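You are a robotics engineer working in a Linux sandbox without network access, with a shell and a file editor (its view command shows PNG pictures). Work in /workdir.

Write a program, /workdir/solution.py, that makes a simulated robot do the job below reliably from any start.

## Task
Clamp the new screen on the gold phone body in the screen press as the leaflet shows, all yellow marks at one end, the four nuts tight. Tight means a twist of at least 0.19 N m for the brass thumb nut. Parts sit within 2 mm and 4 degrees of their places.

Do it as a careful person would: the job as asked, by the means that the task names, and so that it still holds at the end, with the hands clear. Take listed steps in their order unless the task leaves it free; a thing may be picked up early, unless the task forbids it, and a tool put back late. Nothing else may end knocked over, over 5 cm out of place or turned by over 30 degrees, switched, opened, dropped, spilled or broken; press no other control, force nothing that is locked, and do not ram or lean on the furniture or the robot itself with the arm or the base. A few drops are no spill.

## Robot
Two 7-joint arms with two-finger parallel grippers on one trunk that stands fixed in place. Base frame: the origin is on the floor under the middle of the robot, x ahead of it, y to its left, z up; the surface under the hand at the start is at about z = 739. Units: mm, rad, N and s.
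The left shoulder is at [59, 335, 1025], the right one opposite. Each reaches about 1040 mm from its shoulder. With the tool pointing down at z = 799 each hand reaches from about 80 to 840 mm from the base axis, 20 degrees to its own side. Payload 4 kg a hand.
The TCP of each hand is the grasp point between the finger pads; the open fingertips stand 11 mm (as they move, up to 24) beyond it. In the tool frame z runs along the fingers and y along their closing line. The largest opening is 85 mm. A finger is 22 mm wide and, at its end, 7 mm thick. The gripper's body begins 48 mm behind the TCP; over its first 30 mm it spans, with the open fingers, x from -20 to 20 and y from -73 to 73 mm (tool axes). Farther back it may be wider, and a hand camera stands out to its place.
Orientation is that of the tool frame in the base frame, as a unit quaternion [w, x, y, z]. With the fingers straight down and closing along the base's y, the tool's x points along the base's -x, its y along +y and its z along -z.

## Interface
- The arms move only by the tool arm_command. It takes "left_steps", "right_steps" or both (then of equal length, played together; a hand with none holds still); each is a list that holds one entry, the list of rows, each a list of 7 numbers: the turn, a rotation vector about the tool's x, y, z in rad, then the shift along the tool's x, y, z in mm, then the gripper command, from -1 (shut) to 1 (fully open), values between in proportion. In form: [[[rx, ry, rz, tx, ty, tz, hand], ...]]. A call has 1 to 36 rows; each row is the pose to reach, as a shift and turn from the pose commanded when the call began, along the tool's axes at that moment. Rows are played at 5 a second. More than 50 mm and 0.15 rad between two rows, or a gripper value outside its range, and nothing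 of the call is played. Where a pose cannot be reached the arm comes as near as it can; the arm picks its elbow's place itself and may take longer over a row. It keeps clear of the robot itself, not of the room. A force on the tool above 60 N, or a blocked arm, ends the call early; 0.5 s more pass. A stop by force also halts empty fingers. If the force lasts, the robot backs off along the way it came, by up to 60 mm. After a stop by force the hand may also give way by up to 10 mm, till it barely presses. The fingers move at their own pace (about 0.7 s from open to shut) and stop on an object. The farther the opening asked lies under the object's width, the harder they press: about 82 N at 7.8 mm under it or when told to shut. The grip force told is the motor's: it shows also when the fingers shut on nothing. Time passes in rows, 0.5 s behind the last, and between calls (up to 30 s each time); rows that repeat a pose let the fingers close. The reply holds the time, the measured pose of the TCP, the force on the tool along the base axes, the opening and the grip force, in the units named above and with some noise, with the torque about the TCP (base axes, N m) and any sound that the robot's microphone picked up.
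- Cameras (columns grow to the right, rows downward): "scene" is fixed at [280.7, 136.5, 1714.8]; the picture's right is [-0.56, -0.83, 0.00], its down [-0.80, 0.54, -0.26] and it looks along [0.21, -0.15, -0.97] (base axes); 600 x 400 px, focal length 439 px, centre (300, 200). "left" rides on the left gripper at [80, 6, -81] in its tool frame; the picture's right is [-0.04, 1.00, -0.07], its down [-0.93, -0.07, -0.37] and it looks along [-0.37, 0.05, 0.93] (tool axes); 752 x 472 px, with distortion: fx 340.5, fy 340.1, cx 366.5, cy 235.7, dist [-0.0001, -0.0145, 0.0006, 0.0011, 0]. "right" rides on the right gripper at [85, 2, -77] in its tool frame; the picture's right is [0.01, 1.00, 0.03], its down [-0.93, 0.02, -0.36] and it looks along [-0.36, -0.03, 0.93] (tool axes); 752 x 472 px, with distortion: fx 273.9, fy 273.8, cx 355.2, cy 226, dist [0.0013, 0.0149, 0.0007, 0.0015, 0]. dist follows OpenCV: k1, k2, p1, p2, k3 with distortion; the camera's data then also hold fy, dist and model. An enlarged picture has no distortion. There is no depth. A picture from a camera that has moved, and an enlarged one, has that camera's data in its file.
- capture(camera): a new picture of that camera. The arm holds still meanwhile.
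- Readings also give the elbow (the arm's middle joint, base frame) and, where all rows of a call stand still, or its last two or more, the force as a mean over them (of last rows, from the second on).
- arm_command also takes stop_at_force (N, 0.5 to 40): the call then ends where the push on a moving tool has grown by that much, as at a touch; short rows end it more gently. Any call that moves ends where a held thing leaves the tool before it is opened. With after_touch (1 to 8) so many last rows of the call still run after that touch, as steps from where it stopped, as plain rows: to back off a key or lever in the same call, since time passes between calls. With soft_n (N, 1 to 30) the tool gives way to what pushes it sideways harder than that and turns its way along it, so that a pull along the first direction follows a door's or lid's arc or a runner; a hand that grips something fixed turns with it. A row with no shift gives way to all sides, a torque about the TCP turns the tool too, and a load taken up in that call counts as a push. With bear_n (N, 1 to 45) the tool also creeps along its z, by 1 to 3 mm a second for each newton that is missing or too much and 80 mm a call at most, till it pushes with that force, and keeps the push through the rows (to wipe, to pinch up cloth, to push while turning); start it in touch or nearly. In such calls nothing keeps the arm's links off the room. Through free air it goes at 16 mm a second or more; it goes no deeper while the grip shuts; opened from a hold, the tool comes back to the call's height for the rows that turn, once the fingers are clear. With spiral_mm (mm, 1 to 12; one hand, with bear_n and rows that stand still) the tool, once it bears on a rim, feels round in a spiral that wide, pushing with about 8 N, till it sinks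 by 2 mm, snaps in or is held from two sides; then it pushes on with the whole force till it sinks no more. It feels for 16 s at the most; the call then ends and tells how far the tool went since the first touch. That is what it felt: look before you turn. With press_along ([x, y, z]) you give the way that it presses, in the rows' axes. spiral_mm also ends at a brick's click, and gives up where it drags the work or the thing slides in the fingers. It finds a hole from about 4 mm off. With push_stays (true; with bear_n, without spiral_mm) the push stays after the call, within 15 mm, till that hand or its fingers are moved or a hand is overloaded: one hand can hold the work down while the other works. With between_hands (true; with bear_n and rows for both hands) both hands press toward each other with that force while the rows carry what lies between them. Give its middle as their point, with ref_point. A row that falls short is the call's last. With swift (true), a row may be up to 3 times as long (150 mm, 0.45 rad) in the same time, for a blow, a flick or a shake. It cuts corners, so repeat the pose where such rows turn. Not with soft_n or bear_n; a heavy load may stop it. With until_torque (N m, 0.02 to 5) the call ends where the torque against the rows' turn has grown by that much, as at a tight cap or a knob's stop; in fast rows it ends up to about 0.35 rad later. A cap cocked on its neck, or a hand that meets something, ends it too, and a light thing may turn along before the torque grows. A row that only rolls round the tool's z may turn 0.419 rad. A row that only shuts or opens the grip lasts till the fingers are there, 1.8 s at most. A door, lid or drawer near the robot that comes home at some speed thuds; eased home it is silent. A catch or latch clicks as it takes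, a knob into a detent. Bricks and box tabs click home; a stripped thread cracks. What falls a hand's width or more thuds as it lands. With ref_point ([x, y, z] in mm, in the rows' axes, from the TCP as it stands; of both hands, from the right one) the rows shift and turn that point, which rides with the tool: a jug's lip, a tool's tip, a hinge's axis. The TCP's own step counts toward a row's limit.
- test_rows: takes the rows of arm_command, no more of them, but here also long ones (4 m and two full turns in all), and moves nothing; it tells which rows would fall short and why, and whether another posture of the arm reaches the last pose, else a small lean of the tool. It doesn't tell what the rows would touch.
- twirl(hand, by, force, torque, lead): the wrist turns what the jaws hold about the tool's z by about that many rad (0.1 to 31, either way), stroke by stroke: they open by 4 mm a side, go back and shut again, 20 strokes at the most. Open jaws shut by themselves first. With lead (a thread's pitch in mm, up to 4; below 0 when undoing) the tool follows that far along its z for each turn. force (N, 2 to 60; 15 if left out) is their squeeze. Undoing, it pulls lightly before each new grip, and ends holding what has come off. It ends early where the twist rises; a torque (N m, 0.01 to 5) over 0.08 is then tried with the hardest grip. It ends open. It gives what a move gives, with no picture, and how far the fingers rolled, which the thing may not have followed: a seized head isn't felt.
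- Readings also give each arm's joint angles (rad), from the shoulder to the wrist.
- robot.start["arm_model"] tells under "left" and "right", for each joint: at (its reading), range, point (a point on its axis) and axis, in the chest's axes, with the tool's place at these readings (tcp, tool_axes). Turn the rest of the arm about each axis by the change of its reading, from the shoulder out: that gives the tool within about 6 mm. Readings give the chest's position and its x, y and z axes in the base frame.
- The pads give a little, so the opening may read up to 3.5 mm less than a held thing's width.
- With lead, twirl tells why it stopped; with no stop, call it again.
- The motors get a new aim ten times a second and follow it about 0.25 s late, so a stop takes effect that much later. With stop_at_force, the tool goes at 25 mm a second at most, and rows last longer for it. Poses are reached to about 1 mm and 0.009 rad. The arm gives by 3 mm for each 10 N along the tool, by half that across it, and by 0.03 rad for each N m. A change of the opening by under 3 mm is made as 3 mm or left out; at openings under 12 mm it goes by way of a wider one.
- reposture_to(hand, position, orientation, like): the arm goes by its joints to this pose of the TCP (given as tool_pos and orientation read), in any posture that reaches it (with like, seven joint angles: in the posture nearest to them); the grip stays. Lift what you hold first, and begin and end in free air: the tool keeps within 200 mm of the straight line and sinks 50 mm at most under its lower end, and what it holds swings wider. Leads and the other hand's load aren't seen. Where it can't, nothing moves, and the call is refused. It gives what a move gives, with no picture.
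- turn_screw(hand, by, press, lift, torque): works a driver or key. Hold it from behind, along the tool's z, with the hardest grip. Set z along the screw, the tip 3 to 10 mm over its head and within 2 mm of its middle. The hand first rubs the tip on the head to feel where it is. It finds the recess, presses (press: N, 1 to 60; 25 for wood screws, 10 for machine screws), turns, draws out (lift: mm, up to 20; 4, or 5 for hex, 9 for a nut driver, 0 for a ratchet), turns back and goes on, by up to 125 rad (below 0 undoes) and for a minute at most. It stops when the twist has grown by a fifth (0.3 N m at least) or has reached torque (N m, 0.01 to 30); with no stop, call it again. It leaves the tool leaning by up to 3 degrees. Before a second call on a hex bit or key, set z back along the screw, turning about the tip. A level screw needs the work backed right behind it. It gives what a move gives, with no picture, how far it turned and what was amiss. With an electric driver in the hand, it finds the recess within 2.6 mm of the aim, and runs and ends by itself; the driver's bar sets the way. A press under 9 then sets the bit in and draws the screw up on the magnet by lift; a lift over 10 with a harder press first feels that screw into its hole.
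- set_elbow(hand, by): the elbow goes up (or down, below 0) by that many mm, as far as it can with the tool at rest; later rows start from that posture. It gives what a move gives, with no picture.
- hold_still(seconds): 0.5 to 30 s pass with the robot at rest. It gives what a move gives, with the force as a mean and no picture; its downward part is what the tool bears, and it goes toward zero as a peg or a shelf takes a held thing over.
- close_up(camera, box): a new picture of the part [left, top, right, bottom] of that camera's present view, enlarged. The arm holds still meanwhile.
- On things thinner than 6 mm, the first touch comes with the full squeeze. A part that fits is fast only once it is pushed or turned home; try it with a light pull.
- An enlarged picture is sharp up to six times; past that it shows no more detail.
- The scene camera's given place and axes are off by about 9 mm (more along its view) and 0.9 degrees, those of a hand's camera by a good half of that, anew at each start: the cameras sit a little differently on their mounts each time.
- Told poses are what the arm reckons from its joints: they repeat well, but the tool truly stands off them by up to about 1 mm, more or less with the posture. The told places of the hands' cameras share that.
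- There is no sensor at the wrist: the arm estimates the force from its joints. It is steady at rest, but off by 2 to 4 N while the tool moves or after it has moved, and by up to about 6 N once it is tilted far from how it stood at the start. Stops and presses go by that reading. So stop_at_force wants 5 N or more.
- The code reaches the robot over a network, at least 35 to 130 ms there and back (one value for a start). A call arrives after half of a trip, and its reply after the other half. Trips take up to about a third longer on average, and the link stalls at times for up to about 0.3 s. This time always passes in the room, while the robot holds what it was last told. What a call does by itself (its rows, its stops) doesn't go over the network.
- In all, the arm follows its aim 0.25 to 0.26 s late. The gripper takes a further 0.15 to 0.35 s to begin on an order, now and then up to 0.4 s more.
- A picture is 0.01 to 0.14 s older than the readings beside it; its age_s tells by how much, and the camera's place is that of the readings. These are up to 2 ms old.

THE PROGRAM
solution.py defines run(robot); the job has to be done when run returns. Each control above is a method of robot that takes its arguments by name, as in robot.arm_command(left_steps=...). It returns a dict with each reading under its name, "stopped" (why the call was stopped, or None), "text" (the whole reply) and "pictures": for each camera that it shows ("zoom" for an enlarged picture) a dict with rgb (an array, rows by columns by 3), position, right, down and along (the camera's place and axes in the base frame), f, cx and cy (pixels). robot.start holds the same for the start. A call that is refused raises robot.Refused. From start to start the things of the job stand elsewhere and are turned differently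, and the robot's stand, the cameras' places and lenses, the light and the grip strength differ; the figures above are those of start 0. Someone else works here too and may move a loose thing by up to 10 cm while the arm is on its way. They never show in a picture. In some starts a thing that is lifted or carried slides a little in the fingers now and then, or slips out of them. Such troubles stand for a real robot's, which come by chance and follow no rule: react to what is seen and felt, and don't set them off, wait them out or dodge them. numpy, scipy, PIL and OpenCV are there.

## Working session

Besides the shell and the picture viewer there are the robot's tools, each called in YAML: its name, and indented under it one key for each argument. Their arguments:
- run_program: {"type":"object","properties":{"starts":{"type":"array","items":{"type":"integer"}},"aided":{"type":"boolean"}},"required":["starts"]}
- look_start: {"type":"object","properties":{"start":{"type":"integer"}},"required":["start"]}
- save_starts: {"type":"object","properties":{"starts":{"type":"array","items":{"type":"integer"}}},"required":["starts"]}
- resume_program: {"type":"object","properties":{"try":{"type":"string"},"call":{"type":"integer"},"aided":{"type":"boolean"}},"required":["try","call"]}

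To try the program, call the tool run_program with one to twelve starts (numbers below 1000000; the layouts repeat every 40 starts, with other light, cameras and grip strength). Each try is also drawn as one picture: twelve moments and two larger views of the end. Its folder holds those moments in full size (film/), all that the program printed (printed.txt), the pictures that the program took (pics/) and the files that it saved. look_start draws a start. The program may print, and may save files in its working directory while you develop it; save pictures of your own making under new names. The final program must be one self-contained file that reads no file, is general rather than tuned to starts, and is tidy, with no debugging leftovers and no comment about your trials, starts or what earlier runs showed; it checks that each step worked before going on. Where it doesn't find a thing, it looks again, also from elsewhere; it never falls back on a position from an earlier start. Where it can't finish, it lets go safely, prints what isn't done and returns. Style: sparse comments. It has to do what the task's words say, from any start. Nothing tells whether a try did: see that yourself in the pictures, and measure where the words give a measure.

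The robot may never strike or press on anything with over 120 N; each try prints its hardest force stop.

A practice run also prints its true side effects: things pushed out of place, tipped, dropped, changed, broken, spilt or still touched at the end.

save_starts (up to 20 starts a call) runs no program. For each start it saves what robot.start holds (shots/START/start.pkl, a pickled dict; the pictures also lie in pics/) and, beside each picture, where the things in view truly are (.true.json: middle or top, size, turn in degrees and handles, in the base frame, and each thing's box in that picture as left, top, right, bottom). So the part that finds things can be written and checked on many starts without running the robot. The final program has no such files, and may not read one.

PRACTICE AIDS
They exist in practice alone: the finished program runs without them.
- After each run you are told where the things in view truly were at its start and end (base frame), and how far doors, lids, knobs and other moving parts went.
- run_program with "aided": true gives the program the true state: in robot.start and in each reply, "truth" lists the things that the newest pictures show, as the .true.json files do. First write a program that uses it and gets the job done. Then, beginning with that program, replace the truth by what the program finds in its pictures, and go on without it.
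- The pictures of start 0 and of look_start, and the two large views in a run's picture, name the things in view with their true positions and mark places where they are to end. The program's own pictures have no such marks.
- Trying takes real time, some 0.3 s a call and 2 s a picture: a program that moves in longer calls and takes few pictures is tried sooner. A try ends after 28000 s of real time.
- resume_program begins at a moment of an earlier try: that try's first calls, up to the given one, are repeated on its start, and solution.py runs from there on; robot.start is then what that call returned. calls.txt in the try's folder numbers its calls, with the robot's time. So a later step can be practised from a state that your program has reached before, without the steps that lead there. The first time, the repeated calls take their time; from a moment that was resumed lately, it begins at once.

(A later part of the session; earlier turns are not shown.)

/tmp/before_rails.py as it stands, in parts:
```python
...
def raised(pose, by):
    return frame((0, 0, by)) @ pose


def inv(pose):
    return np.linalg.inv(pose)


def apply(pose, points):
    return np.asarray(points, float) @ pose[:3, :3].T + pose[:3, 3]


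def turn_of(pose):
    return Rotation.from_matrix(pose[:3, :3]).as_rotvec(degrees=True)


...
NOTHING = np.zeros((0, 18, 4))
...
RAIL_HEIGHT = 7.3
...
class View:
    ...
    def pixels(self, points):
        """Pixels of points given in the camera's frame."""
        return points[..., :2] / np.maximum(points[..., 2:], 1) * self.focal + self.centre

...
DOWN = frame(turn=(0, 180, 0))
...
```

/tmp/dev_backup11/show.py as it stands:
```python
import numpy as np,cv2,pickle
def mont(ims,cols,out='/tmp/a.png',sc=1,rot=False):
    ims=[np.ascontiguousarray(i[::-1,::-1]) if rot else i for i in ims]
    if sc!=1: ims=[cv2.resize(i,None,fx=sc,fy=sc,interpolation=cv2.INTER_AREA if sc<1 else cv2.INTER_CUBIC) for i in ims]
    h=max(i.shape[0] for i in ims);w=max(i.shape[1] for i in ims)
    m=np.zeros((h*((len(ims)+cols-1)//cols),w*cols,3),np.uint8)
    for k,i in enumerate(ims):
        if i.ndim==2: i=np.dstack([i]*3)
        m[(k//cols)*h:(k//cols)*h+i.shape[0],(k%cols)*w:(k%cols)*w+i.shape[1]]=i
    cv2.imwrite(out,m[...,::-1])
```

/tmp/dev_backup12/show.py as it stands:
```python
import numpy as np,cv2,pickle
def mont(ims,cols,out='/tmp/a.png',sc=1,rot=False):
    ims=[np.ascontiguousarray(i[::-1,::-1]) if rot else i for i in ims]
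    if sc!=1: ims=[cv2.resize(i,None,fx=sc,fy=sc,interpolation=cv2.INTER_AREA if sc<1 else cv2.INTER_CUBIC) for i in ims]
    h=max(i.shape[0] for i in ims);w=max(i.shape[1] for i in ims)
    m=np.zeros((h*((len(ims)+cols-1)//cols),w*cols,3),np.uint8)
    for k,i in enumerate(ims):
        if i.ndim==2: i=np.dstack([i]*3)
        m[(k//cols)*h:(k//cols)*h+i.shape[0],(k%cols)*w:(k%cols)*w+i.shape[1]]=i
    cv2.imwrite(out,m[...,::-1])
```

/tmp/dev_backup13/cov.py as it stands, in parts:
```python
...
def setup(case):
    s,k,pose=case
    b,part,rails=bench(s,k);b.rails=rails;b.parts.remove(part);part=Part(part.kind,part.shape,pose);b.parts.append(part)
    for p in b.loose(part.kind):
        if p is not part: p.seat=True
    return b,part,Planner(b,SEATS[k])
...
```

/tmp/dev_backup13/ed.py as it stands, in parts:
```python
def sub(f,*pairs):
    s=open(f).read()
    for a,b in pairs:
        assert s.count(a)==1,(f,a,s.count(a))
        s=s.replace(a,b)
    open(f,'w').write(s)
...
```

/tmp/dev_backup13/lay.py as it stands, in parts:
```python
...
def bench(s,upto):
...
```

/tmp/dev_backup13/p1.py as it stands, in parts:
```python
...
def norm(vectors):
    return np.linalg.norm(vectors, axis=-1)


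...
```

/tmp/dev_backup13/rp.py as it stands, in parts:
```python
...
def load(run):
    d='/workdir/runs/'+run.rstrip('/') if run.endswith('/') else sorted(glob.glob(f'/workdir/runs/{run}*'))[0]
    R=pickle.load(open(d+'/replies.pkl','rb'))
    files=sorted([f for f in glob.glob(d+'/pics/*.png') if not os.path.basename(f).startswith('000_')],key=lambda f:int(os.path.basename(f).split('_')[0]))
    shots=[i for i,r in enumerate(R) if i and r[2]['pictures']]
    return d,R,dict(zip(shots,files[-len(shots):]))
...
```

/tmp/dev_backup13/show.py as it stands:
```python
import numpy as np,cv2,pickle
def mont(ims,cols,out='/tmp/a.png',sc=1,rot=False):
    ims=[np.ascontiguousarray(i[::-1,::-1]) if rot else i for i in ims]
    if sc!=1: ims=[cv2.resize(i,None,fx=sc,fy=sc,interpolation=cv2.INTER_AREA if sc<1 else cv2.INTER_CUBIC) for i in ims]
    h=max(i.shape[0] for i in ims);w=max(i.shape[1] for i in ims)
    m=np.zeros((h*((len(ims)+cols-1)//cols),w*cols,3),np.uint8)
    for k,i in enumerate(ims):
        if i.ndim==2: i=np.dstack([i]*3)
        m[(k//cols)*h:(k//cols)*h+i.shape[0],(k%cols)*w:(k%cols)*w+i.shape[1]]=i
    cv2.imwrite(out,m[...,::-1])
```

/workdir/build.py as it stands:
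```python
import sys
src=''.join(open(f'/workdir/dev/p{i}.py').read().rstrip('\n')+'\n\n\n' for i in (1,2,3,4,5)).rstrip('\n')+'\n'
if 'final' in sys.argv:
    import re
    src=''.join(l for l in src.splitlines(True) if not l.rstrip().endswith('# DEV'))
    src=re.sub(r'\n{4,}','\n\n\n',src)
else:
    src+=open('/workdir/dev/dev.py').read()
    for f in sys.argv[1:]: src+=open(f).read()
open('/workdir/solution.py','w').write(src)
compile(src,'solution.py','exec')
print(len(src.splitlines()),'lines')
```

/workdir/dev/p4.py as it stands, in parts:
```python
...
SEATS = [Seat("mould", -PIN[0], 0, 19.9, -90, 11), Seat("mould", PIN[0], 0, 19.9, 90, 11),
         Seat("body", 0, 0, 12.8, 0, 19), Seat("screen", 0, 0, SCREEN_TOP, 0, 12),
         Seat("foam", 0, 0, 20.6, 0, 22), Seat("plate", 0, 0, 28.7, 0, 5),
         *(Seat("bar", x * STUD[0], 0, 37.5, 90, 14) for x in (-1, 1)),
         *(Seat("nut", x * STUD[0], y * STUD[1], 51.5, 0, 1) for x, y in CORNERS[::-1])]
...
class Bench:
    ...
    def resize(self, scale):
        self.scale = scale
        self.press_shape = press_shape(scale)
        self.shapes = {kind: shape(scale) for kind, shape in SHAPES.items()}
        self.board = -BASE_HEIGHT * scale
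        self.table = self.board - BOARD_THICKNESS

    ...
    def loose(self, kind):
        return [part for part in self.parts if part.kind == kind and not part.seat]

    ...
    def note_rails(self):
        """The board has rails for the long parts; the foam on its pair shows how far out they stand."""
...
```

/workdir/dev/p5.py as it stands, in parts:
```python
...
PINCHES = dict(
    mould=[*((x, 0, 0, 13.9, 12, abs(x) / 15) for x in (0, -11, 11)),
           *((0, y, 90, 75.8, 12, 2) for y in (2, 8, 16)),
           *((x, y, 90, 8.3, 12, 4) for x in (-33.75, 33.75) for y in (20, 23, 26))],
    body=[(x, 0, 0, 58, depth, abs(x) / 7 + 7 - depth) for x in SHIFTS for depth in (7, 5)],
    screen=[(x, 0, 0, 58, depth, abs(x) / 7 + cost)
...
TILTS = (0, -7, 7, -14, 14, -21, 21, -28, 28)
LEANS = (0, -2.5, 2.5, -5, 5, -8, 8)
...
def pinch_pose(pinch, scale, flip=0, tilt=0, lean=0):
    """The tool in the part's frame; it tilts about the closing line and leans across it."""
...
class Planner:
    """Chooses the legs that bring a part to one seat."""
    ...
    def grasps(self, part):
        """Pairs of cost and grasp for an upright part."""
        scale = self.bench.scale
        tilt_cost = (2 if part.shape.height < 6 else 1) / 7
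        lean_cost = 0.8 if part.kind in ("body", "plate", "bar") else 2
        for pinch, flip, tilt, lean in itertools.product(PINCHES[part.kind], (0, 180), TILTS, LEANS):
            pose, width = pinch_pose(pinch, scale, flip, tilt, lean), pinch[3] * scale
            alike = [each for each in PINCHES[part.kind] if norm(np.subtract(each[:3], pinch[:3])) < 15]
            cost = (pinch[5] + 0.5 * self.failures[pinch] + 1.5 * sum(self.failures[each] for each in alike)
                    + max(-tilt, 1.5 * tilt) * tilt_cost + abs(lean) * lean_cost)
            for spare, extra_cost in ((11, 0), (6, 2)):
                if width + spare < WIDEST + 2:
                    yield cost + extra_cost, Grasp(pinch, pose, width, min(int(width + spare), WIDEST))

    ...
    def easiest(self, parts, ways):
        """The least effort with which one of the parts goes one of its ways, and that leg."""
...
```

```bash
cd /workdir && python - <<'E'
import sys;sys.path.insert(0,'dev')
from ed import sub
sub('dev/p5.py',('''        for pinch, flip, tilt, lean in itertools.product(PINCHES[part.kind], (0, 180), TILTS, LEANS):
            pose, width = pinch_pose(pinch, scale, flip, tilt, lean), pinch[3] * scale
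            alike = [each for each in PINCHES[part.kind] if norm(np.subtract(each[:3], pinch[:3])) < 15]
            cost = (pinch[5] + 0.5 * self.failures[pinch] + 1.5 * sum(self.failures[each] for each in alike)
                    + max(-tilt, 1.5 * tilt) * tilt_cost + abs(lean) * lean_cost)
''','''        pinches = PINCHES[part.kind]
        failed_near = {pinch: sum(self.failures[each] for each in pinches
                                  if norm(np.subtract(each[:3], pinch[:3])) < 15) for pinch in pinches}
        for pinch, flip, tilt, lean in itertools.product(pinches, (0, 180), TILTS, LEANS):
            pose, width = pinch_pose(pinch, scale, flip, tilt, lean), pinch[3] * scale
            cost = (pinch[5] + 0.5 * self.failures[pinch] + 1.5 * failed_near[pinch]
                    + max(-tilt, 1.5 * tilt) * tilt_cost + abs(lean) * lean_cost)
'''))
E
cat dev/ed.py; python build.py; nproc; cat dev/p1.py | sed -n 1,330p
```

```text
def sub(f,*pairs):
    s=open(f).read()
    for a,b in pairs:
        assert s.count(a)==1,(f,a,s.count(a))
        s=s.replace(a,b)
    open(f,'w').write(s)
def between(f,a,b,new):
    s=open(f).read();i=s.index(a);j=s.index(b,i) if b else len(s)
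    open(f,'w').write(s[:i]+new+s[j:])
1822 lines
2
"""Clamps the new screen on the phone body in the screen press.

Lengths are in mm and angles in degrees; poses are 4 x 4 matrices. The press
frame lies on the middle of its base plate, with the yellow mark at -x; the
room frame stays where that was at first. A part's frame lies on its top face,
with x along its length.
"""
import functools
import itertools
from collections import Counter, namedtuple

import cv2
import numpy as np
from scipy.ndimage import gaussian_filter1d
from scipy.optimize import least_squares
from scipy.spatial.transform import Rotation


class Retry(Exception):
    """A step went wrong in a way that another attempt may mend."""


class GiveUp(Exception):
    """The job cannot be finished."""


# ---------------------------------------------------------------- geometry

def frame(shift=(0, 0, 0), turn=(0, 0, 0)):
    pose = np.eye(4)
    pose[:3, :3] = cv2.Rodrigues(np.radians(np.array(turn, float)))[0]
    pose[:3, 3] = shift
    return pose


def level(x, y, z, yaw=0):
    return frame((x, y, z), (0, 0, yaw))


def raised(pose, by):
    return frame((0, 0, by)) @ pose


def inv(pose):
    return np.linalg.inv(pose)


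def apply(pose, points):
    return np.asarray(points, float) @ pose[:3, :3].T + pose[:3, 3]


def turn_of(pose):
    return Rotation.from_matrix(pose[:3, :3]).as_rotvec(degrees=True)


def heading(pose):
    return np.degrees(np.arctan2(pose[1, 0] - pose[0, 1], pose[0, 0] + pose[1, 1]))


def slant(pose):
    return np.degrees(np.arccos(np.clip(pose[2, 2], -1, 1)))


def norm(vectors):
    return np.linalg.norm(vectors, axis=-1)


def unit(vectors):
    vectors = np.asarray(vectors, float)
    return vectors / np.maximum(norm(vectors), 1e-9)[..., None]


def prism(corners, bottom, top):
    """A convex solid as 18 half spaces, from an anticlockwise outline."""
    corners = np.array(corners, float)
    along = unit(np.roll(corners, -1, 0) - corners)
    out = np.c_[along[:, 1], -along[:, 0]]
    sides = np.c_[out, np.zeros(len(out)), -(out * corners).sum(1)]
    return np.resize(np.r_[sides, [[0, 0, 1, -top], [0, 0, -1, bottom]]], (18, 4))


def box(xs, ys, zs):
    (x0, x1), (y0, y1) = sorted(xs), sorted(ys)
    return prism([(x0, y0), (x1, y0), (x1, y1), (x0, y1)], *sorted(zs))


def ring(count, radius=1.0):
    angles = (np.arange(count) + 0.5) * 2 * np.pi / count
    return radius * np.c_[np.cos(angles), np.sin(angles)]


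def cylinder(x, y, radius, bottom, top):
    return prism(ring(16, radius) + (x, y), bottom, top)


def slab(a, b, radius, height):
    corners = ring(16, radius)
    return prism(corners + np.sign(corners) * (a - radius, b - radius), -height, 0)


def moved(solids, pose):
    return solids @ inv(pose)


NOTHING = np.zeros((0, 18, 4))


def beyond_faces(solids, points):
    return solids[..., :3] @ np.transpose(points) + solids[..., 3:]


def clearance(solids, points):
    return beyond_faces(solids, points).max(1).min()


def blocked(solids, points, eye, grow=0.0):
    """Which of the sight lines from the points to the eye cross a solid."""
    near = beyond_faces(solids, points) - grow
    change = beyond_faces(solids, [eye]) - grow - near
    change[np.abs(change) < 1e-9] = 1e-9
    crossing = -near / change
    enter = np.where(change < 0, crossing, 0).max(1, initial=0)
    leave = np.where(change > 0, crossing, 1).min(1, initial=1)
    return (enter < leave).any(0)


# ------------------------------------------------------------------ shapes

# The way that the logarithm of a colour changes across an edge, going inward.
ANY, DARK = np.zeros(3), unit((-1, -1, -1))
RED, GREEN, BLUE = unit((2, -1, -1)), unit((-1, 2, -1)), unit((-1, 0, 1))
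YELLOW, ORANGE = unit((1, 1, -2)), unit((1, 0, -1))

PIN = np.array([69.5, 24, 10.8])
STUD = np.array([32, 48, 43.6])
SHOULDER = 29.5
BASE_HEIGHT = 13
BOARD_THICKNESS = 5.7
RAIL_HEIGHT = 7.3
CORNERS = list(itertools.product((-1, 1), repeat=2))


def line(start, end, count, cue=ANY):
    """Edge samples: rows of point, direction and colour cue to the left."""
    start, end = np.array(start, float), np.array(end, float)
    share = 0.06 + 0.88 * (np.arange(count)[:, None] + 0.5) / count
    return np.c_[start + (end - start) * share, np.tile(np.r_[unit(end - start), cue], (count, 1))]


def rectangle(x0, x1, y0, y1, z, cue=ANY, cut=0, pitch=6):
    nx, ny = (max(2, round((size - 2 * cut) / pitch)) for size in (x1 - x0, y1 - y0))
    return np.r_[line((x0 + cut, y0, z), (x1 - cut, y0, z), nx, cue),
                 line((x1, y0 + cut, z), (x1, y1 - cut, z), ny + 2, cue),
                 line((x1 - cut, y1, z), (x0 + cut, y1, z), nx, cue),
                 line((x0, y1 - cut, z), (x0, y0 + cut, z), ny + 2, cue)]


def circle(x, y, z, radius, count, cue=ANY):
    out = ring(count)
    return np.c_[out * radius + (x, y), np.full(count, z), -out[:, 1], out[:, 0],
                 np.zeros(count), np.tile(cue, (count, 1))]


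def bore(x, radius, bottom, count):
    return np.r_[circle(x, 0, 0, radius, count, DARK), circle(x, 0, bottom, radius, count, -DARK)]


def rounded(a, b, radius, z):
    arcs = circle(0, 0, z, radius, 12)
    arcs[:, :2] += np.sign(arcs[:, :2]) * (a - radius, b - radius)
    return np.r_[rectangle(-a, a, -b, b, z, cut=radius), arcs]


def grid(xs, ys):
    return np.array(list(itertools.product(xs, ys)), float)


class Shape:
    """A thing's edges, upright rods, solids and coloured patches; a limp one has some give."""

    def __init__(self, scale, height, edges, solids, rods=(), tint=ANY, patches=(), give=0):
        def sunk(points, depth):
            return scale * np.c_[points, np.full(len(points), -depth)]

        self.height, self.tint, self.give = height * scale, tint, give
        self.edges = np.concatenate(edges) * np.r_[[scale] * 3, [1] * 6]
        self.solids = np.array(solids) * (1, 1, 1, scale)
        self.rods, self.plain = np.array(rods) * scale, "plain" in dict(patches)
        self.patches = [(colour, sunk(points, tint.any() * height / 3)) for colour, points in patches]
        self.core = np.concatenate([sunk(points, height / 2) for _, points in patches])

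    def seen_from(self, eye):
        edges = [self.edges[self.edges[:, 2] > -1] if self.plain else self.edges]
        for x, y, radius, bottom, top in self.rods:
            toward = eye[:2] - (x, y)
            cos = min(1, radius / norm(toward))
            toward = unit(toward)
            for side in (-1, 1):
                across = side * np.sqrt(1 - cos ** 2) * np.array([-toward[1], toward[0]])
                rim = (x, y) + radius * (cos * toward + across)
                edges.append(line((*rim, bottom), (*rim, top), 2 + int((top - bottom) / 6)))
        edges = np.concatenate(edges)
        edges = edges[~blocked(self.solids, edges[:, :3], eye, -0.25)]
        if self.tint.any():
            sight = edges[:, :3] - eye
            left = unit(np.cross(edges[:, 3:6], sight))
            filled = [blocked(self.solids, eye + 2 * (sight + side * left), eye) for side in (0.7, -0.7)]
            edges[:, 6:] += np.outer(filled[0] * 1.0 - filled[1], self.tint)
        return edges


class Assembly:
    """Shapes that move as one, each with its pose."""
    give, plain = 0, False

    def __init__(self, members):
        self.members = members

    def seen_from(self, eye):
        solids, edges = [moved(shape.solids, pose) for shape, pose in self.members], []
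        for index, (shape, pose) in enumerate(self.members):
            own = shape.seen_from(apply(inv(pose), eye))
            own = np.c_[apply(pose, own[:, :3]), own[:, 3:6] @ pose[:3, :3].T, own[:, 6:]]
            others = np.concatenate([NOTHING, *solids[:index], *solids[index + 1:]])
            edges.append(own[~blocked(others, own[:, :3], eye, -0.4)])
        return np.concatenate(edges)


def press_shape(scale):
    edges = [rectangle(-58, 58, -25, 25, 5.35, RED), rectangle(-58, 58, -25, 25, 0, RED),
             rectangle(-90.05, -80, -24, 24, 0, YELLOW, pitch=4)]
    solids = [box((-58, 58), (-25, 25), (-1, 5.3)), box((-92, 92), (-62, 62), (-BASE_HEIGHT, 0))]
    rods = []
    for corner in CORNERS:
        x, y = STUD[:2] * corner
        edges += [circle(x, y, STUD[2], 1.95, 8), circle(x, y, SHOULDER, 5.05, 10)]
        rods += [(x, y, 5.95, 1, SHOULDER - 1), (x, y, 3, SHOULDER + 3, STUD[2] - 1.5)]
        solids += [cylinder(x, y, 5.95, 0, SHOULDER), cylinder(x, y, 3, 0, STUD[2])]
        x, y = PIN[:2] * corner
        rods.append((x, y, 2.5, 0, 6))
        solids.append(cylinder(x, y, 2.5, 0, PIN[2]))
    return Shape(scale, BASE_HEIGHT, edges, solids, rods,
                 patches=[("red", grid((-48, -24, 0, 24, 48), (-17, 0, 17))),
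                          ("yellow", grid([-85], (-16, 0, 16))),
                          ("grey", grid((-70, 70), (-35, 0, 35)))])


def mould_shape(scale):
    end, inner, back, face, tip, foot, wall, top = 37.9, 29.6, -6.9, 7, 24.1, -19.9, 2.1, 4.1
    edges = [line((-end, back, z), (end, back, z), 12) for z in (0, foot)]
    edges += [line((-inner, face, z), (inner, face, z), 10) for z in (wall, foot)]
    solids = [box((-end, end), (back, face), (foot, 0)), box((-end, end), (3.6, face), (foot, 3))]
    for side in (-1, 1):
        a, b = side * end, side * inner
        edges.append(bore(side * PIN[1], 2.98, foot, 14))
        edges += [line((a, back, z), (a, 3, z), 3) for z in (0, foot)]
        for z in (wall, foot):
            edges += [line((x, face, z), (x, tip, z), 4) for x in (a, b)]
            edges.append(line((a, tip, z), (b, tip, z), 3))
        edges += [line((side * x, face + 1.4, top), (side * x, 22.7, top), 3) for x in (31, 36.45)]
        edges.append(line((side * 31, 22.7, top), (side * 36.45, 22.7, top), 2))
        edges += [line((x, y, foot), (x, y, -1), 4) for x, y in ((a, back), (a, tip), (b, tip))]
        solids += [box((a, b), (3.6, tip), (foot, wall)),
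                   box((side * 31, side * 36.45), (4.5, 22.7), (0, top))]
    green = np.r_[grid((-33, -14, 0, 14, 33), (-3, 3)), grid((-34, 34), (11, 16, 21))]
    return Shape(scale, -foot, edges, solids, tint=GREEN, patches=[("green", green)])


def body_shape(scale):
    edges = [rounded(61.9, 29, 9.1, 0), rounded(61.9, 29, 9.1, -6.05),
             rectangle(-57.9, -45.7, -20, 20, -0.1, YELLOW),
             rectangle(-30, 48, -25, 5, -0.8, DARK), rectangle(-44, 48, 8, 25, -1.1, DARK),
             rectangle(49.8, 57, -22, 22, -0.8, DARK)]
    solids = [slab(61.9, 29, 9.1, 6) @ frame((0, 0, 1.4))]
    return Shape(scale, 7.4, edges, solids,
                 patches=[("yellow", grid([-52], (-14, -7, 0, 7, 14))),
                          ("grey", grid((-20, -10, 30, 40), (-18, -2))),
                          ("light", grid([-37], (-19, -14, -9, 0)))])


def screen_shape(scale):
    edges = [rounded(61.9, 29, 9.1, 0), rounded(61.9, 29, 9.1, -2.7),
             rectangle(-48, 48.2, -25.55, 25.55, 0, DARK), rectangle(-60, -49.9, -18, 18, 0, YELLOW)]
    return Shape(scale, 2.8, edges, [slab(61.9, 29, 9.1, 2.8)],
                 patches=[("yellow", grid([-55], (-12, -6, 0, 6, 12))),
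                          ("dark", grid((-40, -34, 0, 38), (-16, 0, 16))),
                          ("light", grid([55], (-18, -10, 10, 18)))])


def foam_shape(scale):
    edges = [rounded(61.3, 28.4, 8.3, z) for z in (0, -5)]
    return Shape(scale, 5, edges, [slab(61.3, 28.4, 8.3, 5)], tint=ORANGE, give=1.7,
                 patches=[("orange", grid((-54, -27, 0, 27, 54), (-22, 0, 22)))])


def plate_shape(scale):
    edges = [rounded(61.3, 28.38, 8.3, z) for z in (-0.2, -7.7)]
    return Shape(scale, 8, edges, [slab(61.3, 28.38, 8.3, 7.7) @ frame((0, 0, 0.2))],
                 patches=[("black", grid((-53, -37, -18, 0, 18, 37, 53), (-19, 0, 19))),
                          ("plain", grid((-52, -44, -36, -18, 0, 18, 36, 44, 52), (-16, -6, 6, 16)))])


def bar_shape(scale):
    edges = [rectangle(-58.9, 58.9, -9.85, 9.85, z) for z in (-0.1, -7.9)]
    edges += [bore(side * STUD[1], 3.75, -8, 14) for side in (-1, 1)]
    edges += [line((58.9 * i, 9.85 * j, -8), (58.9 * i, 9.85 * j, 0), 2) for i, j in CORNERS]
    return Shape(scale, 8, edges, [box((-58.9, 58.9), (-9.85, 9.85), (-7.9, -0.1))], tint=BLUE,
                 patches=[("blue", grid((-55, -38, -19, 0, 19, 38, 55), (-6, 0, 6)))])


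def nut_shape(scale):
    edges = [circle(0, 0, z, 12.8, 50) for z in (0, -10)]
    edges += [circle(0, 0, -14, 6.65, 24), bore(0, 3.32, -14, 24)]
    rods = [(0, 0, 12.87, -10, 0), (0, 0, 6.65, -14, -10)]
    return Shape(scale, 14, edges, [cylinder(*rod) for rod in rods], rods, YELLOW,
                 patches=[("yellow", ring(10, 8.5))])


SHAPES = dict(mould=mould_shape, body=body_shape, screen=screen_shape, foam=foam_shape,
              plate=plate_shape, bar=bar_shape, nut=nut_shape)
```

```bash
cd /workdir && cat > /tmp/cmp_rails.py <<'E'
import sys;sys.path.insert(0,'/workdir/dev')
from lay import *
from multiprocessing import Pool
def one(s):
    b,part,_=bench(s,0)
    if b is None or not b.loose('foam'): return [(s,'skip')]
    b.note_rails();rails=b.rails.copy();out=[]
    # do parts overlap the modelled rails?
    for k in range(12):
        res=[]
        for r in (NOTHING,rails):
            b,part,_=bench(s,k);b.rails=r
            if part is None: res.append(None);continue
            pl=Planner(b,SEATS[k])
            ps=b.loose(SEATS[k].kind)
            e,leg=pl.easiest(ps,pl.ways_to_seat)
            res.append((round(float(e),2),leg and leg.hand.side,leg and leg.grasp.pinch,leg and leg.grasp.opening, leg and np.round(turn_of(leg.grasp.pose@DOWN)).tolist()))
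        if res[0]!=res[1]: out.append((s,k,SEATS[k].kind,res))
    return out
if __name__=='__main__':
    with Pool(2) as p:
        for o in p.imap(one,range(40)):
            for x in o: print(x)
E
time python /tmp/cmp_rails.py
```

```text
(0, 6, 'bar', [(3.55, 'left', (0, 0, 0, 20, 5.8, 0.0), 31, [0.0, -0.0, 0.0]), (3.93, 'left', (0, 0, 0, 20, 5.8, 0.0), 31, [0.0, -0.0, 0.0])])
(0, 8, 'nut', [(3.24, 'right', (0, 0, 150, 25, 11.5, 0.0), 36, [-0.0, -0.0, -30.0]), (3.44, 'right', (0, 0, 120, 25, 11.5, 0.0), 36, [-0.0, -0.0, -60.0])])
(1, 10, 'nut', [(6.51, 'left', (0, 0, 120, 25, 11.5, 0.0), 37, [7.0, 13.0, -60.0]), (6.66, 'left', (0, 0, 90, 25, 11.5, 0.0), 37, [11.0, 11.0, -90.0])])
(3, 8, 'nut', [(3.43, 'right', (0, 0, 0, 25, 11.5, 0.0), 37, [0.0, -0.0, 0.0]), (3.47, 'right', (0, 0, 150, 25, 11.5, 0.0), 37, [-0.0, -0.0, -30.0])])
(4, 7, 'bar', [(3.58, 'right', (0, 0, 0, 20, 5.8, 0.0), 30, [0.0, -0.0, 0.0]), (4.03, 'right', (0, 0, 0, 20, 5.8, 0.0), 30, [0.0, -0.0, 0.0])])
(5, 8, 'nut', [(3.46, 'right', (0, 0, 0, 25, 11.5, 0.0), 36, [0.0, -0.0, 180.0]), (3.55, 'right', (0, 0, 150, 25, 11.5, 0.0), 36, [0.0, -0.0, 150.0])])
(5, 10, 'nut', [(3.41, 'left', (0, 0, 150, 25, 11.5, 0.0), 36, [-0.0, -0.0, -30.0]), (3.51, 'left', (0, 0, 0, 25, 11.5, 0.0), 36, [0.0, -0.0, 0.0])])
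(6, 8, 'nut', [(3.49, 'right', (0, 0, 0, 25, 11.5, 0.0), 36, [0.0, -0.0, 180.0]), (3.58, 'right', (0, 0, 60, 25, 11.5, 0.0), 36, [-0.0, -0.0, -120.0])])
(7, 8, 'nut', [(3.81, 'right', (0, 0, 90, 25, 11.5, 0.0), 34, [-0.0, -0.0, -90.0]), (4.01, 'right', (0, 0, 150, 25, 11.5, 0.0), 34, [-0.0, -0.0, -30.0])])
(7, 10, 'nut', [(4.47, 'left', (0, 0, 120, 25, 11.5, 0.0), 34, [-0.0, -0.0, -60.0]), (4.66, 'left', (0, 0, 120, 25, 11.5, 0.0), 34, [0.0, -0.0, 120.0])])
(10, 8, 'nut', [(3.87, 'right', (0, 0, 150, 25, 11.5, 0.0), 35, [0.0, -0.0, 150.0]), (3.97, 'right', (0, 0, 0, 25, 11.5, 0.0), 35, [0.0, -0.0, 180.0])])
(11, 8, 'nut', [(3.66, 'right', (0, 0, 60, 25, 11.5, 0.0), 35, [0.0, -0.0, 60.0]), (3.72, 'right', (0, 0, 60, 25, 11.5, 0.0), 35, [0.0, -0.0, 60.0])])
(13, 8, 'nut', [(4.4, 'right', (0, 0, 120, 25, 11.5, 0.0), 36, [4.0, 6.0, -60.0]), (4.71, 'right', (0, 0, 90, 25, 11.5, 0.0), 36, [5.0, 5.0, -90.0])])
(13, 11, 'nut', [(3.53, 'left', (0, 0, 150, 25, 11.5, 0.0), 36, [0.0, -0.0, 150.0]), (3.79, 'left', (0, 0, 60, 25, 11.5, 0.0), 36, [0.0, -0.0, 60.0])])
(14, 'skip')
(16, 6, 'bar', [(3.74, 'left', (0, 0, 0, 20, 5.8, 0.0), 29, [0.0, -0.0, 180.0]), (4.16, 'left', (0, 0, 0, 20, 5.8, 0.0), 29, [0.0, -0.0, 180.0])])
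(17, 7, 'bar', [(4.19, 'right', (0, 0, 0, 20, 5.8, 0.0), 29, [0.0, -0.0, 180.0]), (4.59, 'right', (-7, 0, 0, 20, 5.8, 0.7), 29, [0.0, -0.0, 180.0])])
(18, 9, 'nut', [(3.4, 'right', (0, 0, 90, 25, 11.5, 0.0), 35, [0.0, -0.0, 90.0]), (3.6, 'right', (0, 0, 150, 25, 11.5, 0.0), 35, [0.0, -0.0, 150.0])])
(19, 8, 'nut', [(3.85, 'left', (0, 0, 120, 25, 11.5, 0.0), 34, [-0.0, -0.0, -60.0]), (3.88, 'left', (0, 0, 150, 25, 11.5, 0.0), 34, [-0.0, -0.0, -30.0])])
(19, 10, 'nut', [(3.21, 'left', (0, 0, 120, 25, 11.5, 0.0), 34, [-0.0, -0.0, -60.0]), (3.3, 'left', (0, 0, 150, 25, 11.5, 0.0), 34, [-0.0, -0.0, -30.0])])multiprocessing.pool.RemoteTraceback: 
"""
Traceback (most recent call last):
  File "/tmp/cmp_rails.py", line 5, in one
    b,part,_=bench(s,0)
             ~~~~~^^^^^
  File "/workdir/dev/lay.py", line 11, in bench
    r=R();r.start=pickle.load(open(f'/workdir/shots/{s}/start.pkl','rb'))
                              ~~~~^^^^^^^^^^^^^^^^^^^^^^^^^^^^^^^^^^^^^^
FileNotFoundError: [Errno 2] No such file or directory: '/workdir/shots/20/start.pkl'
"""

The above exception was the direct cause of the following exception:

Traceback (most recent call last):
  File "/tmp/cmp_rails.py", line 22, in <module>
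    for o in p.imap(one,range(40)):
             ~~~~~~^^^^^^^^^^^^^^^
FileNotFoundError: [Errno 2] No such file or directory: '/workdir/shots/20/start.pkl'

real	2m8.115s
user	4m1.818s
sys	0m0.283s
```

```bash
cd /workdir && ls runs | tail -30 && cat > /tmp/ovr.py <<'E'
import sys;sys.path.insert(0,'/workdir/dev')
from lay import *
from PIL import Image
from show import mont
ims=[]
for s in (0,3,7,12,17,19):
    b,part,_=bench(s,0)
    b.note_rails()
    st=pickle.load(open(f'/workdir/shots/{s}/start.pkl','rb'))
    for side in ('left','right'):
        h=[h for h in b.hands if h.side==side][0]
        v=h.first_view
        im=cv2.resize(np.array(st['pictures'][side]['rgb']).astype(np.uint8),None,fx=2,fy=2)
        foam=b.loose('foam')[0]
        bed = np.clip(abs(apply(inv(b.room), foam.pose[:3, 3])[0]), 170, 186)
        R=[(bed*x+np.array((-4,4)),(y-21,y+21)) for x in (-1.2,-0.8,0.8,1.2) for y in (-24,62)]+[(bed*x+np.array((-8,8)),(y-4,y+4)) for x in(-1.555,1.555) for y in(-19,48)]
        allp=[]
        for xs,ys in R:
            P=apply(raised(b.room,b.board+RAIL_HEIGHT),[(xs[0],ys[0],0),(xs[1],ys[0],0),(xs[1],ys[1],0),(xs[0],ys[1],0)])
            px=(v.pixels(apply(inv(v.pose),P))+.5)*2-.5
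            allp+=list(px)
            cv2.polylines(im,[np.round(px).astype(np.int32)],True,(255,0,255),1)
        allp=np.array(allp);a=np.clip(allp.min(0)-40,0,None).astype(int);c=np.clip(allp.max(0)+40,0,None).astype(int)
        crop=im[a[1]:c[1],a[0]:c[0]]
        ims.append(cv2.resize(crop,(900,500)))
mont(ims[:6],2,'/tmp/m.png',sc=1)
E
python /tmp/ovr.py
```

```text
045_start280016
046_start400004
046_start410006
046_start420007
046_start430009
046_start440011
046_start450012
046_start460014
046_start470018
046_start480023
046_start490029
046_start500033
046_start510038
047_start450012
057_start450012
057_start673
057_start698
057_start753
058_start641
058_start648
058_start650
058_start673
058_start698
058_start700
058_start716
058_start729
058_start733
058_start736
058_start751
058_start772
```

View /tmp/m.png

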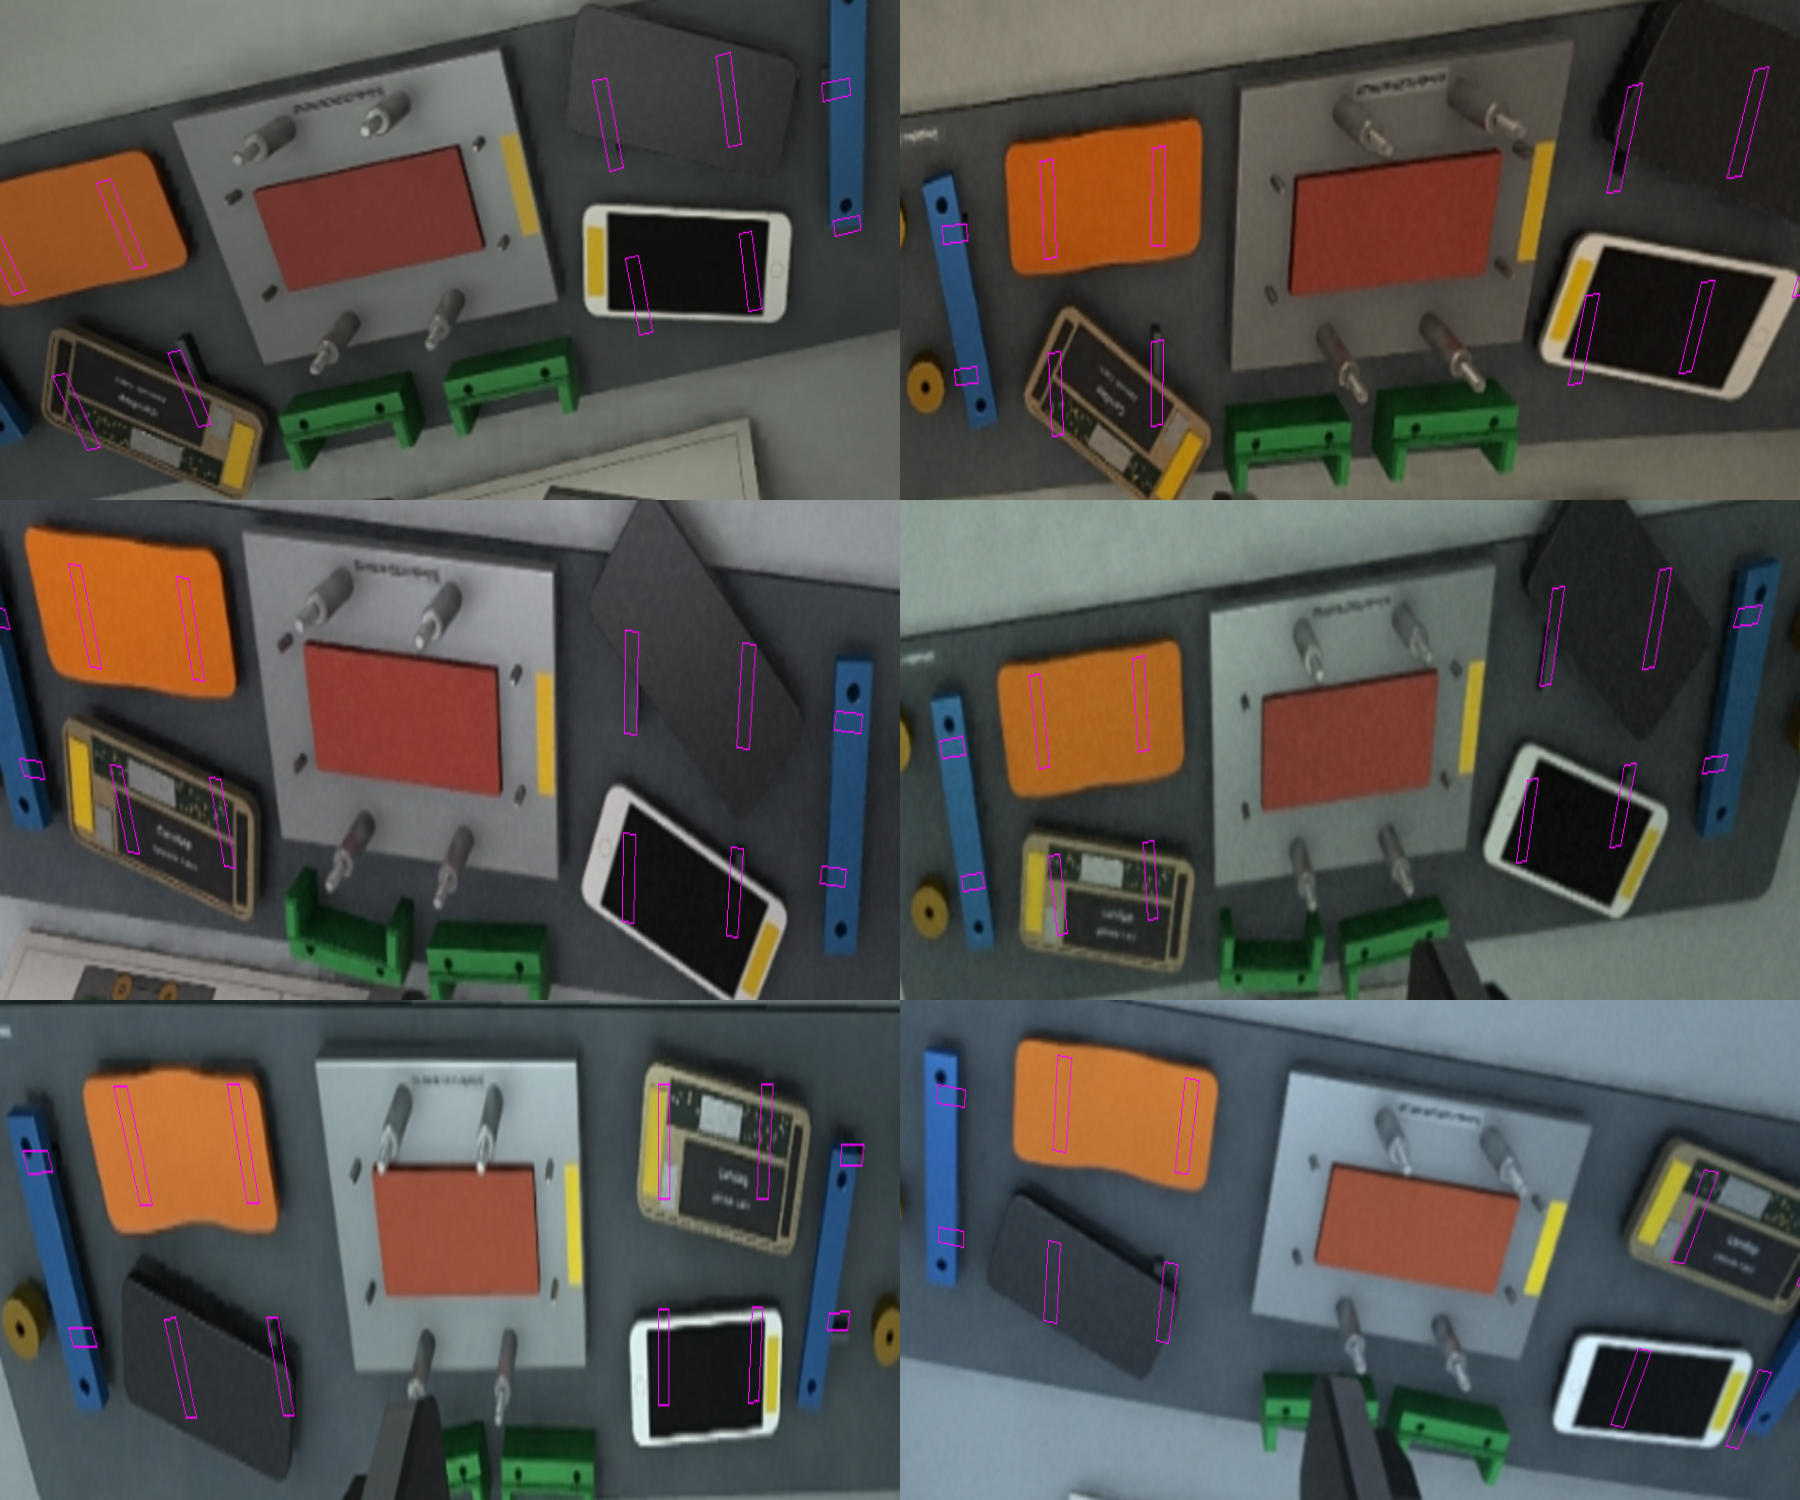

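```bash
cd /workdir && python - <<'E'
import sys;sys.path.insert(0,'dev')
from ed import sub
sub('dev/cov.py',("    b,part,rails=bench(s,k);b.rails=rails;","    b,_,_=bench(s,0);b.rails=NOTHING;b.note_rails();rails=b.rails\n    b,part,_=bench(s,k);b.rails=rails;"))
E
time timeout 570 python dev/cov.py 2>&1 | tail -50
```

```text
240 start 13 seat 1 mould (55.5 138.5 -6.6 y16.4 s73.9)
659 start 10 seat 0 mould (-32.3 152.0 1.1 y-11.3 s0.0)
76 start 18 seat 8 nut (7.1 51.0 -0.0 y20.4 s180.0)
77 start 18 seat 8 nut (58.1 52.2 -0.0 y-15.8 s180.0)
101 start 13 seat 10 nut (-1.5 53.3 -0.0 y174.7 s180.0)
154 start 1 seat 8 nut (64.8 57.9 17.3 y170.4 s51.6)
433 start 4 seat 8 nut (-1.7 42.0 -0.0 y-179.6 s180.0)
477 start 13 seat 10 nut (-37.4 77.6 -13.4 y-126.9 s180.0)
535 start 2 seat 8 nut (53.0 166.1 -3.9 y-119.6 s6.5)
555 start 8 seat 8 nut (1.1 45.1 -0.0 y30.9 s180.0)
563 start 17 seat 8 nut (29.9 71.6 -12.3 y113.3 s180.0)
607 start 11 seat 11 nut (-10.8 -51.6 -0.0 y-177.7 s180.0)
bar {'seat': 86, 'push': 17, 'tip': 11} max cpu 7.0
body {'tip': 8, 'seat': 124, 'aside': 5, 'push': 1} max cpu 5.5
mould {'aside': 1, 'seat': 62, 'tip': 25, 'NONE': 2} max cpu 3.5
nut {'tip': 80, 'seat': 100, 'NONE': 10, 'push': 5} max cpu 5.0
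plate {'seat': 51} max cpu 0.9
screen {'seat': 59, 'tip': 3, 'push': 6, 'aside': 4} max cpu 6.7
real	4m45.167s
user	9m15.264s
sys	0m0.381s
```

```bash
cd /workdir && cat /tmp/cap.py && python build.py /tmp/cap.py && rm -rf /tmp/dev_backup14 && mkdir /tmp/dev_backup14 && cp dev/p?.py /tmp/dev_backup14/
```

```text
_S["cap"] = 2400
1823 lines
```

run_program:
  starts: [772,698,450012]

```text
start 772: the program ran to its end; ended at 843 s after 387 calls; force stops 0; side effects: none; picture: runs/059_start772/film.png
truly, at the start (base frame, mm): green mould end middle [666.0, 104.0, 755.0], turned -156.0 degrees; blue clamp bar middle [548.0, 294.0, 755.0], turned -74.0 degrees; green mould end middle [656.0, -24.0, 755.0], turned -1.0 degrees; blue clamp bar middle [585.0, -237.0, 755.0], turned 91.0 degrees; gold phone body middle [516.0, 197.0, 755.0], turned 93.0 degrees; new white screen middle [608.0, 203.0, 753.0], turned 103.0 degrees; orange foam pad middle [551.0, -148.0, 753.0], turned -85.0 degrees; black pressure plate middle [638.0, -140.0, 755.0], turned 70.0 degrees; brass thumb nut middle [497.0, 333.0, 750.0], turned 11.0 degrees; brass thumb nut middle [566.0, 351.0, 750.0], turned 173.0 degrees; brass thumb nut middle [555.0, -296.0, 750.0], turned 148.0 degrees; brass thumb nut middle [654.0, -276.0, 750.0], turned -45.0 degrees; screen press middle [559.0, 26.0, 770.0], turned -85.0 degrees; grey job board middle [588.0, 29.0, 745.0], turned -85.0 degrees; blue contact plate middle [582.0, -416.0, 754.0], turned -96.0 degrees; green radio board middle [658.0, -424.0, 754.0], turned -96.0 degrees
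truly, at the end (base frame, mm): green mould end middle [555.0, 82.0, 767.0], turned 93.0 degrees; blue clamp bar middle [556.0, 55.0, 787.0], turned -87.0 degrees; green mould end middle [560.0, -31.0, 767.0], turned -87.0 degrees; blue clamp bar middle [559.0, -4.0, 787.0], turned 93.0 degrees; gold phone body middle [557.0, 25.0, 765.0], turned -87.0 degrees; new white screen middle [557.0, 26.0, 770.0], turned -87.0 degrees; orange foam pad middle [557.0, 26.0, 774.0], turned -88.0 degrees; black pressure plate middle [557.0, 26.0, 780.0], turned 92.0 degrees; brass thumb nut middle [601.0, 57.0, 798.0], turned 2.0 degrees; brass thumb nut middle [511.0, 53.0, 798.0], turned 163.0 degrees; brass thumb nut middle [514.0, -7.0, 798.0], turned -137.0 degrees; brass thumb nut middle [604.0, -2.0, 798.0], turned 31.0 degrees; blue contact plate middle [582.0, -416.0, 754.0], turned -96.0 degrees; test fixture middle [587.0, -547.0, 763.0], turned -96.0 degrees; green radio board middle [658.0, -424.0, 754.0], turned -96.0 degrees; beige job board middle [611.0, -549.0, 746.0], turned -96.0 degrees
Trying the bar again: it slipped out of the fingers
 387  843.0 end: real 1337 cpu 28 retries 1

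start 698: the program ran to its end; ended at 925 s after 392 calls; force stops 0; side effects: none; picture: runs/059_start698/film.png
truly, at the start (base frame, mm): green mould end middle [744.0, 162.0, 761.0], turned 176.0 degrees; blue clamp bar middle [646.0, 367.0, 761.0], turned 99.0 degrees; green mould end middle [752.0, 50.0, 761.0], turned -174.0 degrees; blue clamp bar middle [685.0, -175.0, 761.0], turned 101.0 degrees; gold phone body middle [621.0, 265.0, 760.0], turned 98.0 degrees; new white screen middle [693.0, 269.0, 758.0], turned 99.0 degrees; orange foam pad middle [626.0, -85.0, 758.0], turned -87.0 degrees; black pressure plate middle [725.0, -71.0, 761.0], turned -80.0 degrees; brass thumb nut middle [603.0, 422.0, 756.0], turned 168.0 degrees; brass thumb nut middle [663.0, 421.0, 756.0], turned -133.0 degrees; brass thumb nut middle [633.0, -223.0, 756.0], turned 68.0 degrees; brass thumb nut middle [699.0, -211.0, 756.0], turned 106.0 degrees; screen press middle [641.0, 90.0, 777.0], turned -87.0 degrees; grey job board middle [671.0, 92.0, 750.0], turned -87.0 degrees; blue contact plate middle [602.0, -433.0, 759.0], turned -72.0 degrees; green radio board middle [675.0, -410.0, 759.0], turned -72.0 degrees
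truly, at the end (base frame, mm): green mould end middle [639.0, 151.0, 773.0], turned 93.0 degrees; blue clamp bar middle [641.0, 122.0, 795.0], turned 93.0 degrees; green mould end middle [645.0, 31.0, 773.0], turned -87.0 degrees; blue clamp bar middle [644.0, 60.0, 795.0], turned 93.0 degrees; gold phone body middle [643.0, 90.0, 771.0], turned -87.0 degrees; new white screen middle [643.0, 90.0, 776.0], turned -87.0 degrees; orange foam pad middle [643.0, 89.0, 780.0], turned -86.0 degrees; black pressure plate middle [642.0, 91.0, 787.0], turned -87.0 degrees; brass thumb nut middle [687.0, 124.0, 805.0], turned -19.0 degrees; brass thumb nut middle [691.0, 62.0, 805.0], turned 46.0 degrees; brass thumb nut middle [597.0, 57.0, 805.0], turned -36.0 degrees; brass thumb nut middle [593.0, 119.0, 805.0], turned 41.0 degrees; blue contact plate middle [602.0, -433.0, 759.0], turned -72.0 degrees; green radio board middle [675.0, -410.0, 759.0], turned -72.0 degrees
   1    6.8 unwound left 726 [ 0.05  0.23 -0.09  1.44  0.02  1.47  2.44] [ 465.9  280.4 1093.6] [ 465.9  280.2 1093.4] 
 392  924.5 end: real 1453 cpu 18 retries 0

start 450012: the program ran to its end; ended at 822 s after 376 calls; force stops 0; side effects: none; picture: runs/059_start450012/film.png
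truly, at the start (base frame, mm): green mould end middle [666.0, 104.0, 755.0], turned -156.0 degrees; blue clamp bar middle [548.0, 294.0, 755.0], turned -74.0 degrees; green mould end middle [656.0, -24.0, 755.0], turned -1.0 degrees; blue clamp bar middle [585.0, -237.0, 755.0], turned 91.0 degrees; gold phone body middle [516.0, 197.0, 755.0], turned 93.0 degrees; new white screen middle [608.0, 203.0, 753.0], turned 103.0 degrees; orange foam pad middle [551.0, -148.0, 753.0], turned -85.0 degrees; black pressure plate middle [638.0, -140.0, 755.0], turned 70.0 degrees; brass thumb nut middle [497.0, 333.0, 750.0], turned 11.0 degrees; brass thumb nut middle [566.0, 351.0, 750.0], turned 173.0 degrees; brass thumb nut middle [555.0, -296.0, 750.0], turned 148.0 degrees; brass thumb nut middle [654.0, -276.0, 750.0], turned -45.0 degrees; screen press middle [559.0, 26.0, 770.0], turned -85.0 degrees; grey job board middle [588.0, 29.0, 745.0], turned -85.0 degrees; blue contact plate middle [582.0, -416.0, 754.0], turned -96.0 degrees; green radio board middle [658.0, -424.0, 754.0], turned -96.0 degrees
truly, at the end (base frame, mm): green mould end middle [552.0, 82.0, 767.0], turned 96.0 degrees; blue clamp bar middle [561.0, -4.0, 787.0], turned -84.0 degrees; green mould end middle [564.0, -31.0, 767.0], turned -84.0 degrees; blue clamp bar middle [555.0, 55.0, 787.0], turned 96.0 degrees; gold phone body middle [558.0, 25.0, 765.0], turned -84.0 degrees; new white screen middle [558.0, 26.0, 770.0], turned -84.0 degrees; orange foam pad middle [559.0, 27.0, 774.0], turned -84.0 degrees; black pressure plate middle [559.0, 26.0, 780.0], turned 96.0 degrees; brass thumb nut middle [606.0, 1.0, 798.0], turned 5.0 degrees; brass thumb nut middle [599.0, 60.0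, 798.0], turned 160.0 degrees; brass thumb nut middle [510.0, 51.0, 798.0], turned -122.0 degrees; brass thumb nut middle [517.0, -9.0, 798.0], turned 29.0 degrees; blue contact plate middle [582.0, -416.0, 754.0], turned -96.0 degrees; green radio board middle [658.0, -424.0, 754.0], turned -96.0 degrees; beige job board middle [611.0, -549.0, 746.0], turned -96.0 degrees
   1    6.9 unwound left 726 [ 0.03  0.27 -0.16  1.48  0.04  1.4   2.4 ] [ 472.6  268.4 1069.5] [ 472.5  268.5 1069.2] 
 376  822.1 end: real 1497 cpu 23 retries 0
```

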